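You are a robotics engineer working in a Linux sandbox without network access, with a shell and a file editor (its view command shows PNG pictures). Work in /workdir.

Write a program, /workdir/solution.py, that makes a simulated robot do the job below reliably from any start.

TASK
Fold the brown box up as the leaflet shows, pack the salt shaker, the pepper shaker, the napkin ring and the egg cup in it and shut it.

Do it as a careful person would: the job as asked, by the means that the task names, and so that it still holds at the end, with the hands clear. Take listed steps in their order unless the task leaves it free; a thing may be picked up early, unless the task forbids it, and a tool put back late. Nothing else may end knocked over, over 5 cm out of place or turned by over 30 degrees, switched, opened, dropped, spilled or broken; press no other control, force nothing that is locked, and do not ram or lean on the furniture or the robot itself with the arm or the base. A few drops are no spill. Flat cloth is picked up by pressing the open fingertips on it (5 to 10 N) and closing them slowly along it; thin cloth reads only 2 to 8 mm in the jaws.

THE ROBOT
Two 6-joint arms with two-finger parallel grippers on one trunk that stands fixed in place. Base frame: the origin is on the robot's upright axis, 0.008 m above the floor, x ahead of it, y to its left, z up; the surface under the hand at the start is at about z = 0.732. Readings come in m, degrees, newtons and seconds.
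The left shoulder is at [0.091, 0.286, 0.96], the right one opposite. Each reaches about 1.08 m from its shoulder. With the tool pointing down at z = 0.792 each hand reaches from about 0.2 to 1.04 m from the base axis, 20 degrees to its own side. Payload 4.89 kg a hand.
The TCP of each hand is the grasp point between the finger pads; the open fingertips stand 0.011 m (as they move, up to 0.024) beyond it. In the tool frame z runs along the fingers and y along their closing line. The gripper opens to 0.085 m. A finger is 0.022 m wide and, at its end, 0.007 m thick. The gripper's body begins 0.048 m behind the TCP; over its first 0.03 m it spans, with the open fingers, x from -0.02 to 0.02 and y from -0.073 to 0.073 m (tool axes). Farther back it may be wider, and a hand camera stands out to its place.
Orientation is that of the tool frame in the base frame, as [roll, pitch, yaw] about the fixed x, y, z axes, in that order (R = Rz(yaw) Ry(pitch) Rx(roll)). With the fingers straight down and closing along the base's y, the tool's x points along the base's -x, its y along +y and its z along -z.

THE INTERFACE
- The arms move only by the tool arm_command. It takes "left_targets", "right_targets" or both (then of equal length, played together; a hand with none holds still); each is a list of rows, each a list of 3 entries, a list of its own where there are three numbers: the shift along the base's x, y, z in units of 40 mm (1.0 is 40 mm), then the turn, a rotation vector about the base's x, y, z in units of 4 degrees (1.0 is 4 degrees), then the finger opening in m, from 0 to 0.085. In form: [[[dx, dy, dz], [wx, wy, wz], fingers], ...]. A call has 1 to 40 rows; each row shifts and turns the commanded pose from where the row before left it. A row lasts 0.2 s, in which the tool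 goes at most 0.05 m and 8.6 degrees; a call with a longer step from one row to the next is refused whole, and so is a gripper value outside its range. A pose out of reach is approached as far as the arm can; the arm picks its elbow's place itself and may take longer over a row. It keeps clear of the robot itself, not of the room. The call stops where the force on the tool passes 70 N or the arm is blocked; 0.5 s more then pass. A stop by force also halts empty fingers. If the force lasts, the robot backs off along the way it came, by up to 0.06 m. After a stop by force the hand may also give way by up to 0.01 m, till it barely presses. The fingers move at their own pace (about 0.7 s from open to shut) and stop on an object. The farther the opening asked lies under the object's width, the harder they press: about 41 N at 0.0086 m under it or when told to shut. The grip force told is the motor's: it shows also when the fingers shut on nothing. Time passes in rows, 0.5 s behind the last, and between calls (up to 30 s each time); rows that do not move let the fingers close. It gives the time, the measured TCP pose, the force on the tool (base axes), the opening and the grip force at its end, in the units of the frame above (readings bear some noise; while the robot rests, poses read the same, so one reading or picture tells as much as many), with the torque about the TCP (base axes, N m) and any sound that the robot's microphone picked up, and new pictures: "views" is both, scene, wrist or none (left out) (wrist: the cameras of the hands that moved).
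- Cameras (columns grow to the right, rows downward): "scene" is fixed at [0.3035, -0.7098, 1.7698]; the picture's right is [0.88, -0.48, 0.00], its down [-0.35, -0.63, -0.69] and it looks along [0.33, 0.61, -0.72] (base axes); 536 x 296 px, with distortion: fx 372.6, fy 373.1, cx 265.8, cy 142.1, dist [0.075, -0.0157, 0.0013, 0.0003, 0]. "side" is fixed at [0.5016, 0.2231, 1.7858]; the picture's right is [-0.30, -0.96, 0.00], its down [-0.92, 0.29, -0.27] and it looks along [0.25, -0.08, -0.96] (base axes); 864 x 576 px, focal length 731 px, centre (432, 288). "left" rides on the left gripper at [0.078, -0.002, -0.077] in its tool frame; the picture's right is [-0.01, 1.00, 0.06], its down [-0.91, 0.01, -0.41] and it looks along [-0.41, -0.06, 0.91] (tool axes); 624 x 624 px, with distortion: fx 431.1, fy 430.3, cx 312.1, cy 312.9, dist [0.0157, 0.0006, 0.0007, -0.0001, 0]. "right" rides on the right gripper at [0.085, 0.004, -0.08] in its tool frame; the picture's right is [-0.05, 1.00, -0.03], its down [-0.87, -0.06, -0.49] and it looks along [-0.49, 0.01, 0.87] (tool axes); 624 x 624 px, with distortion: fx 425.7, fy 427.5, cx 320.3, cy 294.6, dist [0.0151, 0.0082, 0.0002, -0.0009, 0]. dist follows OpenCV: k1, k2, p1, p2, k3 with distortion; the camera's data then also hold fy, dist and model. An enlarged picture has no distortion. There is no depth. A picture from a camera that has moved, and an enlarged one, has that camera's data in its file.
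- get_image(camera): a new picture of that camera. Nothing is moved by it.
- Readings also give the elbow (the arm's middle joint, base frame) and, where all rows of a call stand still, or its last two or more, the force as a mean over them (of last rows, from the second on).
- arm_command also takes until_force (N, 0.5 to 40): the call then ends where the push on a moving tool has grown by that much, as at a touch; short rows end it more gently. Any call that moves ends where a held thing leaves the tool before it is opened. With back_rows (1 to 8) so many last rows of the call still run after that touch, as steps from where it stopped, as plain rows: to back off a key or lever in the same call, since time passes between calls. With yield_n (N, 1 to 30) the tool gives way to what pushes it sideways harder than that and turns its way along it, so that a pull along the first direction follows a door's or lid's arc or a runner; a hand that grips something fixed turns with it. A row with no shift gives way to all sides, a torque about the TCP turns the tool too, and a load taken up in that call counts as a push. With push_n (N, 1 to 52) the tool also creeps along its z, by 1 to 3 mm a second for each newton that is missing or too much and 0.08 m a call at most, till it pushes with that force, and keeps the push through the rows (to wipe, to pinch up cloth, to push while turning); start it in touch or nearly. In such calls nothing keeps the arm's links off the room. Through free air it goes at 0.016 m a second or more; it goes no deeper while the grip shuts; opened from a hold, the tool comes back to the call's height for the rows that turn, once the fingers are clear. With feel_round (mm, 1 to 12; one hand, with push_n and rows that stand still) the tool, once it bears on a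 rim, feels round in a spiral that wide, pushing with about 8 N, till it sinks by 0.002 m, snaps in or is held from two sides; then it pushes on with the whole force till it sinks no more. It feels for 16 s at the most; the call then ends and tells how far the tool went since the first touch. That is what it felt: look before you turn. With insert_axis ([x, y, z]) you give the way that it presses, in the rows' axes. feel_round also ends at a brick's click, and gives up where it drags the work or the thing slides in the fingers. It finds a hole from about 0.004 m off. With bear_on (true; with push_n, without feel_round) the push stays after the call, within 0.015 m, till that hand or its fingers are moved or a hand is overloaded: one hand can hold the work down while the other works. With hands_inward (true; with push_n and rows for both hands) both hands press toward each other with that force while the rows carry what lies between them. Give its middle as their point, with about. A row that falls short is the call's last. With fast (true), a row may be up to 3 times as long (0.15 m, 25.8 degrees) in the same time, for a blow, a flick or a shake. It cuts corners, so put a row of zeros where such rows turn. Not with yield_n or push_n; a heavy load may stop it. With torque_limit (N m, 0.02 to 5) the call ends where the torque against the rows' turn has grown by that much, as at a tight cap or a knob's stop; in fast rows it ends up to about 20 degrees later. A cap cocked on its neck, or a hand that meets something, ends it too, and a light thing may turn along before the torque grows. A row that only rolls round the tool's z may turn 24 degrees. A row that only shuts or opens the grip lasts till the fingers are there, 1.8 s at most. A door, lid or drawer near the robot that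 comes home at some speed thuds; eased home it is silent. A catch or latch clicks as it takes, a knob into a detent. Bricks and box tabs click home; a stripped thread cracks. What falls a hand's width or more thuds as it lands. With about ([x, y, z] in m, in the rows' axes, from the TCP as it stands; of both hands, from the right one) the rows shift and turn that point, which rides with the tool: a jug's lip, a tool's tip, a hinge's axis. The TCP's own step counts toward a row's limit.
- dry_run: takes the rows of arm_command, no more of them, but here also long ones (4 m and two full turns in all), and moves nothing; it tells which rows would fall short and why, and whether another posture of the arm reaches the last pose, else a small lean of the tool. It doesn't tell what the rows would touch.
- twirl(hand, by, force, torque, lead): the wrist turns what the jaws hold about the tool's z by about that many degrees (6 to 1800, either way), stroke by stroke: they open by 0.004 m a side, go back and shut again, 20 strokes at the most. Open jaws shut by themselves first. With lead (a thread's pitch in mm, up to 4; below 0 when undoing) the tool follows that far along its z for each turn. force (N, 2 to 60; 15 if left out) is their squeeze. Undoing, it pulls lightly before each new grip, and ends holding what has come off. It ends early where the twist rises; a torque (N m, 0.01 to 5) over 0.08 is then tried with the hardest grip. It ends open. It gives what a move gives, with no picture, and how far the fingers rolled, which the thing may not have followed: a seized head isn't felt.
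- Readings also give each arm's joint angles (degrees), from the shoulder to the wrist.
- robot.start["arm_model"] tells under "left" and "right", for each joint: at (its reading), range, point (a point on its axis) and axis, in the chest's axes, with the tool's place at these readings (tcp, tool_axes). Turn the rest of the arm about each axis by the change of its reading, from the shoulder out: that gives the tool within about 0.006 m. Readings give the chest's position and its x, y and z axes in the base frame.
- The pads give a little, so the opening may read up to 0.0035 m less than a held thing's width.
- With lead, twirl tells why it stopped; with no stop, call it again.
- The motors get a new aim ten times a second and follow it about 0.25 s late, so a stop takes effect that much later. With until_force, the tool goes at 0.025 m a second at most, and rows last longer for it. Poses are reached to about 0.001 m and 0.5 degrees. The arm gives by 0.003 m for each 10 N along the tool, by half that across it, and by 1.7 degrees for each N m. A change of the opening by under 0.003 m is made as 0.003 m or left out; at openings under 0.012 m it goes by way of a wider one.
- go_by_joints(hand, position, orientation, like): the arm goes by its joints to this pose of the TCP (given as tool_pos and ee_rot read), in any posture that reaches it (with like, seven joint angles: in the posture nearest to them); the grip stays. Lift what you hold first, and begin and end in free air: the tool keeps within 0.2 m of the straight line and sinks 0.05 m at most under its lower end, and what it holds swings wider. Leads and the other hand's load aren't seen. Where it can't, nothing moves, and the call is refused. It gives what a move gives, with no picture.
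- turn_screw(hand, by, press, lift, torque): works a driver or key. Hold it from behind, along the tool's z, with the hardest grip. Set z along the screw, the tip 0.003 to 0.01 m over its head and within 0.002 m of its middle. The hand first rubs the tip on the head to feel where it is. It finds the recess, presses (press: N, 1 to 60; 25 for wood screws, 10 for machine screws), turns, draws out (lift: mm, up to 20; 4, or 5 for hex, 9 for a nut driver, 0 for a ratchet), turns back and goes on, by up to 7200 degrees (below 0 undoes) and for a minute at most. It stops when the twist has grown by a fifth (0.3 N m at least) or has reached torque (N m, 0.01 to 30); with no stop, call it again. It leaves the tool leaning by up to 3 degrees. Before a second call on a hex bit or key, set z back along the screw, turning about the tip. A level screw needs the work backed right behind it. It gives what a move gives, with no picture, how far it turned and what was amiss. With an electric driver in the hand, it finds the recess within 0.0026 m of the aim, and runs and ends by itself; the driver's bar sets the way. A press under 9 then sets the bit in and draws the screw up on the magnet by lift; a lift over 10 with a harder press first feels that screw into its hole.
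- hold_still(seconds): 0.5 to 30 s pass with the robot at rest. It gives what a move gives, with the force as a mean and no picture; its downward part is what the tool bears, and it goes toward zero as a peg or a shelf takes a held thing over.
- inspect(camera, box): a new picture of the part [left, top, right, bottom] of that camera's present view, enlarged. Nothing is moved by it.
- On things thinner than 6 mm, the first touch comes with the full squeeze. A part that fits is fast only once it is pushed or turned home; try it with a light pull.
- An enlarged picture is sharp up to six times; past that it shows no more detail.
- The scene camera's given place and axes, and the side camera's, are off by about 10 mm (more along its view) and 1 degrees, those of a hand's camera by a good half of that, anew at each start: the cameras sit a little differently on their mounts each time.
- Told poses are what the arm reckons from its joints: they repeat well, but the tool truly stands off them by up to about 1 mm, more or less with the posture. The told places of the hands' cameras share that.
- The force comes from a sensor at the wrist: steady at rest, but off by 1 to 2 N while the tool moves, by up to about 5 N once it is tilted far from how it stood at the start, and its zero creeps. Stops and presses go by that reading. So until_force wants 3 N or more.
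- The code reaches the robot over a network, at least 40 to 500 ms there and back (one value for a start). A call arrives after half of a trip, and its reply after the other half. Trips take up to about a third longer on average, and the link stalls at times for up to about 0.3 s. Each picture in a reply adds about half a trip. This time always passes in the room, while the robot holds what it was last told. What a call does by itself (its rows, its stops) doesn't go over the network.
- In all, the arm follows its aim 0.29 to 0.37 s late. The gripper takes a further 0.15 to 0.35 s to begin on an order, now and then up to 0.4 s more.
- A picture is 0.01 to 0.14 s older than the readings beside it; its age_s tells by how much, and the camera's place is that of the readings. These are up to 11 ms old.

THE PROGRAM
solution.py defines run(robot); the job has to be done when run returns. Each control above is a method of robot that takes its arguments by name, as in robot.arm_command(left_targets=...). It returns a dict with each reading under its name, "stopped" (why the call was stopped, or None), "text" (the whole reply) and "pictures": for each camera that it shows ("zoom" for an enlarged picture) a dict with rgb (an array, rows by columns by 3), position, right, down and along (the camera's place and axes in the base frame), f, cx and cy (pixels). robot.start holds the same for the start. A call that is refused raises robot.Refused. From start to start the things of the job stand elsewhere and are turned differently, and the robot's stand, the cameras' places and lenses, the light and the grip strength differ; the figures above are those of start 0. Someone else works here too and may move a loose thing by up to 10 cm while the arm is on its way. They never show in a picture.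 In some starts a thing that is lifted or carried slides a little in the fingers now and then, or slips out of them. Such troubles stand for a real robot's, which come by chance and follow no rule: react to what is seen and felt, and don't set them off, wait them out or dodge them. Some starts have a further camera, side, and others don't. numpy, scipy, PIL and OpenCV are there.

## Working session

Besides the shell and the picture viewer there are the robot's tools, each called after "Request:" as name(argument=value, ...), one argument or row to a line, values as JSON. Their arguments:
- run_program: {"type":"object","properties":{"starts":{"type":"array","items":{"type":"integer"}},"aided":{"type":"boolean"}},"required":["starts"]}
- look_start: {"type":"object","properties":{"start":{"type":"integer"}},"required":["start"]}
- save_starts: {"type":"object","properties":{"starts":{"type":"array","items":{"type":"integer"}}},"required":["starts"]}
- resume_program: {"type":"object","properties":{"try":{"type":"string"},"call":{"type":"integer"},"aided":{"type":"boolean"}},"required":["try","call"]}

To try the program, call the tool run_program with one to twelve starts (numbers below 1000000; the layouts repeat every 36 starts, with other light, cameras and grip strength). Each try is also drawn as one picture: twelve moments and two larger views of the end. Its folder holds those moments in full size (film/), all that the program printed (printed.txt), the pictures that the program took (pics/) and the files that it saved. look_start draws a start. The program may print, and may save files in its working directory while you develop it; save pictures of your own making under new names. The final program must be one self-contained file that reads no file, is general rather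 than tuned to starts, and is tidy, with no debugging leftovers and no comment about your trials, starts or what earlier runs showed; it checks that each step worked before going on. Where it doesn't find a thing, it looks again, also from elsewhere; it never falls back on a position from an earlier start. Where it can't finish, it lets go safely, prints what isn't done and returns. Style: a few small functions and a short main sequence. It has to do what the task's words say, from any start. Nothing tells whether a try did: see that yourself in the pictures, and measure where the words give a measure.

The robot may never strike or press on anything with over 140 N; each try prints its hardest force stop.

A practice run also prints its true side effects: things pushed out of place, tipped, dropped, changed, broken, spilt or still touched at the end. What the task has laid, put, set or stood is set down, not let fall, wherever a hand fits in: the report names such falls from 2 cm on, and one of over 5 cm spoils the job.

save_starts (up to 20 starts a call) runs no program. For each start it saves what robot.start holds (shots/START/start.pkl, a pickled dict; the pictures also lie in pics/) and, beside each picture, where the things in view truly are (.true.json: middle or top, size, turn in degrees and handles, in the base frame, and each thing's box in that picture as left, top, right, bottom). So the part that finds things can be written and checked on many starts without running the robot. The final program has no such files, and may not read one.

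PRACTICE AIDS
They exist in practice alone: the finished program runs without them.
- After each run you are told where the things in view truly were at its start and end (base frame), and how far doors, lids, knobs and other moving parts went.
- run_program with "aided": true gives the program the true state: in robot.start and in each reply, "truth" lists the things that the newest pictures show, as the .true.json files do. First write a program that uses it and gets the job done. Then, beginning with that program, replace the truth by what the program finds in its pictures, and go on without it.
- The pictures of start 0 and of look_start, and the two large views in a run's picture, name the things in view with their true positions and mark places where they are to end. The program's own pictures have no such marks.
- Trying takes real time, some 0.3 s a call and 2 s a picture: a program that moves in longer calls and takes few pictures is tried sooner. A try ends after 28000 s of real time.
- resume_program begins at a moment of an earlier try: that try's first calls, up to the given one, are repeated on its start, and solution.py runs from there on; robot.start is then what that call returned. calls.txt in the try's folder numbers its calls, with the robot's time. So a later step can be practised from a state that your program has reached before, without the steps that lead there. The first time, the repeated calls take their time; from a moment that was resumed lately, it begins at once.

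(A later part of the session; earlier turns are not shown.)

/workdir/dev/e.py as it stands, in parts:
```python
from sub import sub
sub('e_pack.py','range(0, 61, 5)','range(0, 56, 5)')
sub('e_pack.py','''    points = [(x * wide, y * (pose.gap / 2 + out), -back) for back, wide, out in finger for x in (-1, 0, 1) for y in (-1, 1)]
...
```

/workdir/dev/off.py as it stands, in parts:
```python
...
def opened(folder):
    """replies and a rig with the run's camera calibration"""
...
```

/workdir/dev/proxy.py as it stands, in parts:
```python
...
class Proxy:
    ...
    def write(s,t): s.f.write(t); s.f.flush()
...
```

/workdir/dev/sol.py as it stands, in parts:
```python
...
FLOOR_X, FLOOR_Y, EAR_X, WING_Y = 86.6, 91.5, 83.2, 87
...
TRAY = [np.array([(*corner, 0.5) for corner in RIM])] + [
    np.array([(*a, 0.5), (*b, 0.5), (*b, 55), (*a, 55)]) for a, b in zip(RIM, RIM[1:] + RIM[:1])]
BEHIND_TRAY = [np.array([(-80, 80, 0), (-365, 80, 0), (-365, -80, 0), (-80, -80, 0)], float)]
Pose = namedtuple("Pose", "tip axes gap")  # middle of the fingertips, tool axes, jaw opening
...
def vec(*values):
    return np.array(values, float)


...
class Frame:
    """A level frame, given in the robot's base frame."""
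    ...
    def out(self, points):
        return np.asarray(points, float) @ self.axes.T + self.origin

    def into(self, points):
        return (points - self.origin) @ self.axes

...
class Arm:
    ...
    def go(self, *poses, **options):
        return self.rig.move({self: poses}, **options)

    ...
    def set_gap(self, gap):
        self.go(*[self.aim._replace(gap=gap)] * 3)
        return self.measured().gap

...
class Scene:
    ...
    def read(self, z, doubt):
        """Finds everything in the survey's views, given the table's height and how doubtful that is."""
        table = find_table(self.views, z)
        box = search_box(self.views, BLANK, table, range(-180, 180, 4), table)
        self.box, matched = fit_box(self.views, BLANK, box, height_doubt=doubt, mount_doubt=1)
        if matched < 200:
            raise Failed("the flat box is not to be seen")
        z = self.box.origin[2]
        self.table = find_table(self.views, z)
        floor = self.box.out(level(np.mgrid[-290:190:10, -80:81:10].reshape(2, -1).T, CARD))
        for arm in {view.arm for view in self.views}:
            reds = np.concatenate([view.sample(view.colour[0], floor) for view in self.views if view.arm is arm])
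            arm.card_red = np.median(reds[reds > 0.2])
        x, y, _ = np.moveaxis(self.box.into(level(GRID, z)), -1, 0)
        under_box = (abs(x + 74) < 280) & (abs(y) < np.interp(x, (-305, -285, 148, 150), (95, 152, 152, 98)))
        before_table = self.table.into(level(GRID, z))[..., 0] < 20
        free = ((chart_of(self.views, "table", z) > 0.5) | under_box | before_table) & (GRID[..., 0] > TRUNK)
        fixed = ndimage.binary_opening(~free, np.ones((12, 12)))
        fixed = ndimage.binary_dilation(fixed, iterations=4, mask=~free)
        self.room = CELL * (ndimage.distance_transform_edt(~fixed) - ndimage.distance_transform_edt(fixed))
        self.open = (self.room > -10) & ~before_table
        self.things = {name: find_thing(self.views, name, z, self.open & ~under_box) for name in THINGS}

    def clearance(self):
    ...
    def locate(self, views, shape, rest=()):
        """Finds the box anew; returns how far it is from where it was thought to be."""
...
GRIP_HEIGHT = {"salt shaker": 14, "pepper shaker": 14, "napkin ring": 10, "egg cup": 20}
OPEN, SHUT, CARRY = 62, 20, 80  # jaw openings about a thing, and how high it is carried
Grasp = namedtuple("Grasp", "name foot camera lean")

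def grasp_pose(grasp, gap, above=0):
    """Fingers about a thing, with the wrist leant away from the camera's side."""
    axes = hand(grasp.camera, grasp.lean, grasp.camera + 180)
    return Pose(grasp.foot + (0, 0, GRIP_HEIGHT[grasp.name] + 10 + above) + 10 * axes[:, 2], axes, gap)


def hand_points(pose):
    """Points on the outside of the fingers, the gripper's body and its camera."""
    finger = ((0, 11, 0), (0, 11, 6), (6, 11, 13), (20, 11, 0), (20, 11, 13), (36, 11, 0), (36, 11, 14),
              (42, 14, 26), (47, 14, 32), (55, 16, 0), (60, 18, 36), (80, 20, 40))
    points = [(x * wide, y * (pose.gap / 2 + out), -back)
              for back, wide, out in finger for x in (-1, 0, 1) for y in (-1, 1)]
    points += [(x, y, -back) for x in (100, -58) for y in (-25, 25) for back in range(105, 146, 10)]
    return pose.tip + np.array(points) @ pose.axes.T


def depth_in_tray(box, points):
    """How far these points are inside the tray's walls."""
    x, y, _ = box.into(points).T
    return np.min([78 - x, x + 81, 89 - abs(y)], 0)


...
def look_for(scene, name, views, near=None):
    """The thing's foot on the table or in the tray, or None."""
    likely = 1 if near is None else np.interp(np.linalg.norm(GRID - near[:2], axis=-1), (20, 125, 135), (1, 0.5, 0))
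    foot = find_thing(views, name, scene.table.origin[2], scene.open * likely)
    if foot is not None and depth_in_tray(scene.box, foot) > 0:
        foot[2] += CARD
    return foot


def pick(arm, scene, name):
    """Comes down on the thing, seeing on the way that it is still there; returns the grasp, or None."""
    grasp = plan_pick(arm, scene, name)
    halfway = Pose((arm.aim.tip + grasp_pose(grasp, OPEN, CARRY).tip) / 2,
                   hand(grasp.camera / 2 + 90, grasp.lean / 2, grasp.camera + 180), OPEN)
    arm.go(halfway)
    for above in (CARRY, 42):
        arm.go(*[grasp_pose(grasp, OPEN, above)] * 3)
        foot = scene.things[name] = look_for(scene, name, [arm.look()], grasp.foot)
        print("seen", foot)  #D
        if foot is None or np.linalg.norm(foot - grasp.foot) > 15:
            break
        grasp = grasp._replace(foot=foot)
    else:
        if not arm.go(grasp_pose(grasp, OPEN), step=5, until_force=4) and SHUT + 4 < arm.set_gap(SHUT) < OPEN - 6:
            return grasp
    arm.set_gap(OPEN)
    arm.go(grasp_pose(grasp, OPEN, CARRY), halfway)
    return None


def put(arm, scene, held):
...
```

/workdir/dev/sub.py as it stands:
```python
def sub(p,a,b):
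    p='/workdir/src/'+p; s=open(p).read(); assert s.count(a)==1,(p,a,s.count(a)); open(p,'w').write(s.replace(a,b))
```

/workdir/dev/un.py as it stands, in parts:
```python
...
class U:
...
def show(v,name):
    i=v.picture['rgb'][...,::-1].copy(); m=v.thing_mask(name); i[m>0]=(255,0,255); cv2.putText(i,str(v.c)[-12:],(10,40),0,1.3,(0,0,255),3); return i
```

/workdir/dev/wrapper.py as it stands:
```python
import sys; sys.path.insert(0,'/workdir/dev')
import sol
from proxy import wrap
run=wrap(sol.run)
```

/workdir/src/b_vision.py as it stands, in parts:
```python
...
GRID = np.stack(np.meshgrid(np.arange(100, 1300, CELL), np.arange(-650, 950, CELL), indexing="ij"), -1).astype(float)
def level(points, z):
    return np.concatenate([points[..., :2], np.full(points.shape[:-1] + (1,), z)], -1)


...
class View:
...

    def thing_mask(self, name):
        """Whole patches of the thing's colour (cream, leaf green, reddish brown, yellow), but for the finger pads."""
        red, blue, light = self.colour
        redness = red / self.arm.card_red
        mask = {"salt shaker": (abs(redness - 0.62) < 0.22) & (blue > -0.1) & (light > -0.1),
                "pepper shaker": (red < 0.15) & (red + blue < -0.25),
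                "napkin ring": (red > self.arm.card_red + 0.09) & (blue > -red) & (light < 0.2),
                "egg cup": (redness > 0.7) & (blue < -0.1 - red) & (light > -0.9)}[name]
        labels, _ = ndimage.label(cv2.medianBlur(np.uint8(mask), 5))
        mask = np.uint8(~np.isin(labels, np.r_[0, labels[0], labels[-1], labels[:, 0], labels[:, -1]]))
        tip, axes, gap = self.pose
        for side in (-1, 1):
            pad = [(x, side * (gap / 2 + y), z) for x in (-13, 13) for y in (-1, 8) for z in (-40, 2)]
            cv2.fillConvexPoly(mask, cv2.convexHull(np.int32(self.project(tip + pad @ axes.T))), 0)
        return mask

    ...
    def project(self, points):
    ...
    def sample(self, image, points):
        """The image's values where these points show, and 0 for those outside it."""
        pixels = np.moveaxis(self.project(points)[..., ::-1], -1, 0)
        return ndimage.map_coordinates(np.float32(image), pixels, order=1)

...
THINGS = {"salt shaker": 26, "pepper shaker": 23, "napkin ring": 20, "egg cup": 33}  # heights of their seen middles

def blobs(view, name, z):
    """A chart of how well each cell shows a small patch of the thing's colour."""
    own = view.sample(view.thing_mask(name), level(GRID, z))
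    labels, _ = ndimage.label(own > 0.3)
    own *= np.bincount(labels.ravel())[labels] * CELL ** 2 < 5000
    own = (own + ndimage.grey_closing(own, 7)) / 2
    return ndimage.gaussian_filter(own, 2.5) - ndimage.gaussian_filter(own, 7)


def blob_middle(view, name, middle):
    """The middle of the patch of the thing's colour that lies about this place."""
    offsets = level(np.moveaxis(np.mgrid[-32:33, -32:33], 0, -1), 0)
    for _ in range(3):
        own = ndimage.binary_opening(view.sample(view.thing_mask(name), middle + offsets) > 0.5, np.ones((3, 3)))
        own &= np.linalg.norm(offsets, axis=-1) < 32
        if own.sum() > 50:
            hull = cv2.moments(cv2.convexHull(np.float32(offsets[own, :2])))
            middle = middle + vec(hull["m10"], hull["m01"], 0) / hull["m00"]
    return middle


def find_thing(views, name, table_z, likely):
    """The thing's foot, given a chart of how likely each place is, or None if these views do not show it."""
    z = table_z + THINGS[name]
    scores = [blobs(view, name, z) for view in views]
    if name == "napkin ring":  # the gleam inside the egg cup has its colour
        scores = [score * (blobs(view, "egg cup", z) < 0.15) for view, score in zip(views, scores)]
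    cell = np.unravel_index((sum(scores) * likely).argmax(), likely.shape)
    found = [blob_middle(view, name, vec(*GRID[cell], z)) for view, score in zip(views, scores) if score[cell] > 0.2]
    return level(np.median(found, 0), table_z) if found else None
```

View /workdir/dev/a.png

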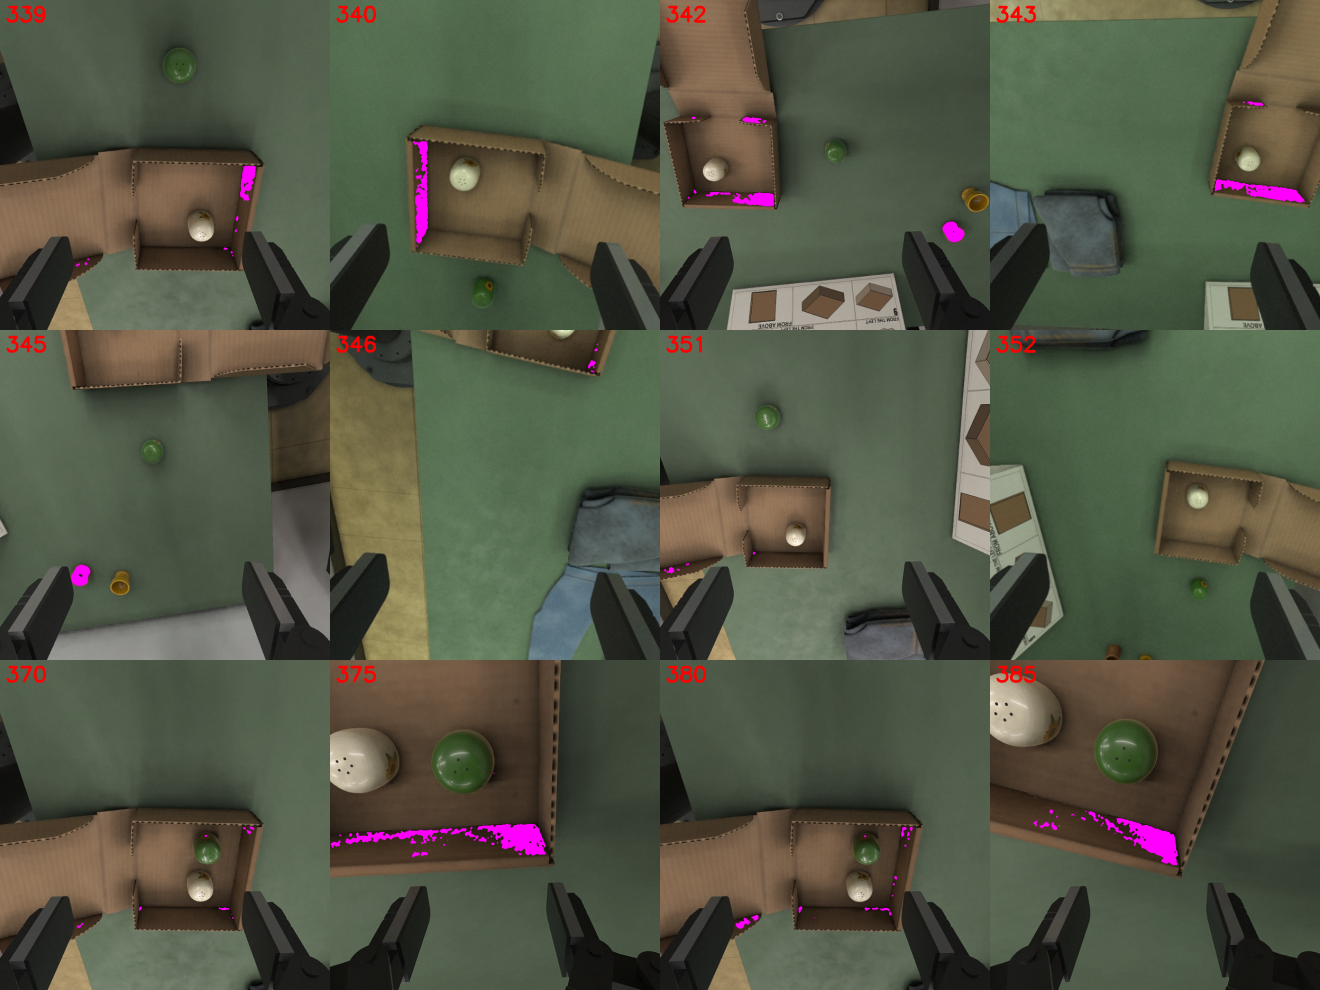

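```bash
cd /workdir/dev && python - <<'E'
from sub import sub
sub('b_vision.py','''    def thing_mask(self, name):
        """Whole patches of the thing's colour (cream, leaf green, reddish brown, yellow), but for the finger pads."""
''','''    def thing_mask(self, name, ignored=()):
        """Whole patches of the thing's colour (cream, leaf green, reddish brown, yellow), but for where the
        finger pads and the ignored bodies, given by their corners, show."""
''')
sub('b_vision.py','''        for side in (-1, 1):
            pad = [(x, side * (gap / 2 + y), z) for x in (-13, 13) for y in (-1, 8) for z in (-40, 2)]
            cv2.fillConvexPoly(mask, cv2.convexHull(np.int32(self.project(tip + pad @ axes.T))), 0)
''','''        pad = np.array([(x, gap / 2 + y, z) for x in (-13, 13) for y in (-1, 8) for z in (-40, 2)])
        for corners in (tip + pad @ axes.T, tip + pad * (1, -1, 1) @ axes.T, *ignored):
            cv2.fillConvexPoly(mask, cv2.convexHull(np.int32(self.project(corners))), 0)
''')
sub('b_vision.py','''def blobs(view, name, z):
    """A chart of how well each cell shows a small patch of the thing's colour."""
    own = view.sample(view.thing_mask(name), level(GRID, z))
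''','''def blobs(view, mask, z):
    """A chart of how well each cell shows a small patch of the mask."""
    own = view.sample(mask, level(GRID, z))
''')
sub('b_vision.py','''def blob_middle(view, name, middle):
    """The middle of the patch of the thing's colour that lies about this place."""''','''def blob_middle(view, mask, middle):
    """The middle of the patch of the mask that lies about this place."""''')
sub('b_vision.py',"view.sample(view.thing_mask(name), middle + offsets)","view.sample(mask, middle + offsets)")
s=open('../src/b_vision.py').read(); i=s.index('def find_thing(')
open('../src/b_vision.py','w').write(s[:i]+'''def find_thing(views, name, table_z, likely, walls=()):
    """The thing's foot, given a chart of how likely each place is, or None if these views do not show it."""
    z = table_z + THINGS[name]
    brown = name == "napkin ring"  # shaded card walls and the gleam inside the egg cup have its colour
    masks = {view: view.thing_mask(name, walls if brown else ()) for view in views}
    scores = {view: np.maximum(blobs(view, masks[view], z), 0) for view in views}
    if brown:
        for view in views:
            scores[view] *= blobs(view, view.thing_mask("egg cup"), z) < 0.15
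    cell = np.unravel_index((np.linalg.norm([*scores.values()], 3, axis=0) * likely).argmax(), likely.shape)
    found = [blob_middle(view, masks[view], vec(*GRID[cell], z)) for view in views if scores[view][cell] > 0.2]
    return level(np.median(found, 0), table_z) if found else None


''')
sub('c_place.py','''        self.open = (self.room > -10) & ~before_table
        self.things = {name: find_thing(self.views, name, z, self.open & ~under_box) for name in THINGS}
''','''        self.likely = {name: 1.0 * (self.room > -10) * ~before_table for name in THINGS}
        self.things = {name: find_thing(self.views, name, z, self.likely[name] * ~under_box) for name in THINGS}
''')
sub('e_pack.py','''    likely = 1 if near is None else np.interp(np.linalg.norm(GRID - near[:2], axis=-1), (20, 125, 135), (1, 0.5, 0))
    foot = find_thing(views, name, scene.table.origin[2], scene.open * likely)
''','''    x, y, _ = np.moveaxis(scene.box.into(level(GRID, 0)), -1, 0)
    likely = scene.likely[name] * ((x > -EAR_X) | (abs(y) > FLOOR_Y + 15))
    if near is not None:
        likely *= np.interp(np.linalg.norm(GRID - near[:2], axis=-1), (20, 125, 135), (1, 0.5, 0))
    walls = [scene.box.out([*wall, *np.clip(wall, (-78, -86, 0), (75, 86, 55))]) for wall in TRAY[1:]]
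    foot = find_thing(views, name, scene.table.origin[2], likely, walls)
''')
sub('e_pack.py','''def hand_points(pose):''','''def approach_pose(grasp, above):
    """The open hand drawn back along its fingers, where its camera has the thing in view."""
    tip, axes, gap = grasp_pose(grasp, OPEN, above - LAST_LOOK)
    return Pose(tip + LAST_LOOK * axes[:, 2] / axes[2, 2], axes, gap)


def hand_points(pose):''')
sub('e_pack.py','''OPEN, SHUT, CARRY = 62, 20, 80  # jaw openings about a thing, and how high it is carried
''','''OPEN, SHUT = 62, 20  # jaw openings about a thing
CARRY, LAST_LOOK = 80, 42  # heights of the hand above a grasp
''')
sub('e_pack.py','''    halfway = Pose((arm.aim.tip + grasp_pose(grasp, OPEN, CARRY).tip) / 2,''','''    halfway = Pose((arm.aim.tip + approach_pose(grasp, CARRY).tip) / 2,''')
sub('e_pack.py','''    for above in (CARRY, 42):
        arm.go(*[grasp_pose(grasp, OPEN, above)] * 3)
''','''    for above in (CARRY, LAST_LOOK):
        arm.go(*[approach_pose(grasp, above)] * 3)
''')
sub('e_pack.py','''            return grasp
    arm.set_gap(OPEN)
    arm.go(grasp_pose(grasp, OPEN, CARRY), halfway)
''','''            return grasp
        scene.things[name] = None
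    scene.likely[name][np.linalg.norm(GRID - grasp.foot[:2], axis=-1) < 40] *= 0.7
    arm.set_gap(OPEN)
    arm.go(approach_pose(grasp, CARRY), halfway)
''')
E
sh mk.sh; cat > t17.py <<'E'
from off import *
import sol
from multiprocessing import Pool
# evaluates look_for as used in pick, in the tray check, in re-surveys; "none" = ring sought in tray views that do not hold it
NAMES=[k for k in THINGS if k[0] in sys.argv[1]]
B=[]; b0=sol.blobs
def job(f):
    R,rig,view,z=opened(f); sc=rig.scene; out=[]; seen=set()
    for i,r in enumerate(R):
        if r[0]!='get_image' or 'pack' not in r[3]: continue
        b=r[4]['brown box']; sc.box=Frame(b['centre'][0]*1000,b['centre'][1]*1000,z,b['yaw']-90)
        for k in NAMES:
            c=np.array(r[4][k]['centre'])*1000
            if 'pick' in r[3]:
                p=np.array(R[i-1][2]['left_tool_pos'])*1000
                if np.linalg.norm(c[:2]-p[:2])>30 or p[2]<z+55: continue
                key=(k,'pick',round(p[2]/20),*np.round(c[:2]/10)); I=[i]; near=c
            elif 'look_down' in r[3] and r[1]['camera']=='left':
                if i+13<len(R) and 'survey' in R[i+2][3]:
                    I=[j for j in range(i,i+14) if R[j][0]=='get_image']; c=np.array(R[I[-1]][4][k]['centre'])*1000; key=(k,'survey',*np.round(c[:2]/10)); near=None
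                elif depth_in_tray(sc.box,c)>0: key=(k,'tray',i); I=[i,i+1]; near=sc.box.origin
                elif np.linalg.norm(c-sc.box.origin)>180: key=(k,'none',i); I=[i,i+1]; near=sc.box.origin
                else: continue
                if sum(q[:2]==key[:2] for q in seen)>1: continue
            else: continue
            if key in seen: continue
            seen.add(key); p=look_for(sc,k,[view(j) for j in I],near)
            out.append((k,key[1],f[1:3]+'_'+f[9:]+':%d'%i,-1 if p is None else np.linalg.norm((p-c)[:2])))
    return out
F=[f.split('/')[-2] for f in sorted(glob.glob('../runs/0[4-9][2-9]*/replies.pkl')+glob.glob('../runs/039*/replies.pkl'))]
O=sum(Pool(3).map(job,F),[])
for k in NAMES:
    for kind in('pick','tray','survey','none'):
        o=[x for x in O if x[:2]==(k,kind)]
        print(k[:4],kind,len(o),'bad',' '.join('%s=%d'%x[2:] for x in o if (x[3]>=0 if kind=='none' else not 0<=x[3]<8)))
E
python - <<'E'
from un import *
u=U('045_start12144'); sc=u.sc; sc.box=Frame(558,10,sc.box.origin[2],-1)
V=[u.view(c) for c in u.C if 339<=c<=352]; sc.locate(V[:2],TRAY,BEHIND_TRAY)
print([look_for(sc,k,V) for k in THINGS], look_for(sc,'napkin ring',V,sc.box.origin))
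E
time python t17.py spne
```

```text
[array([574.4, -31.5, 733.9]), array([542.3, 209.6, 730.7]), array([746.4, 477. , 730.7]), array([656. , 504. , 730.7])] None
salt pick 84 bad 
salt tray 76 bad 
salt survey 12 bad 
salt none 41 bad 
pepp pick 84 bad 
pepp tray 76 bad 
pepp survey 13 bad 
pepp none 78 bad 
napk pick 82 bad 
napk tray 70 bad 
napk survey 13 bad 
napk none 78 bad 
egg  pick 71 bad 
egg  tray 35 bad 
egg  survey 11 bad 39_110:296=15 42_113:317=8
egg  none 78 bad 
real	2m8.541s
user	4m5.958s
sys	0m3.404s
```

```bash
cd /workdir && cp dev/wrapper.py solution.py
```

```text
(no output)
```

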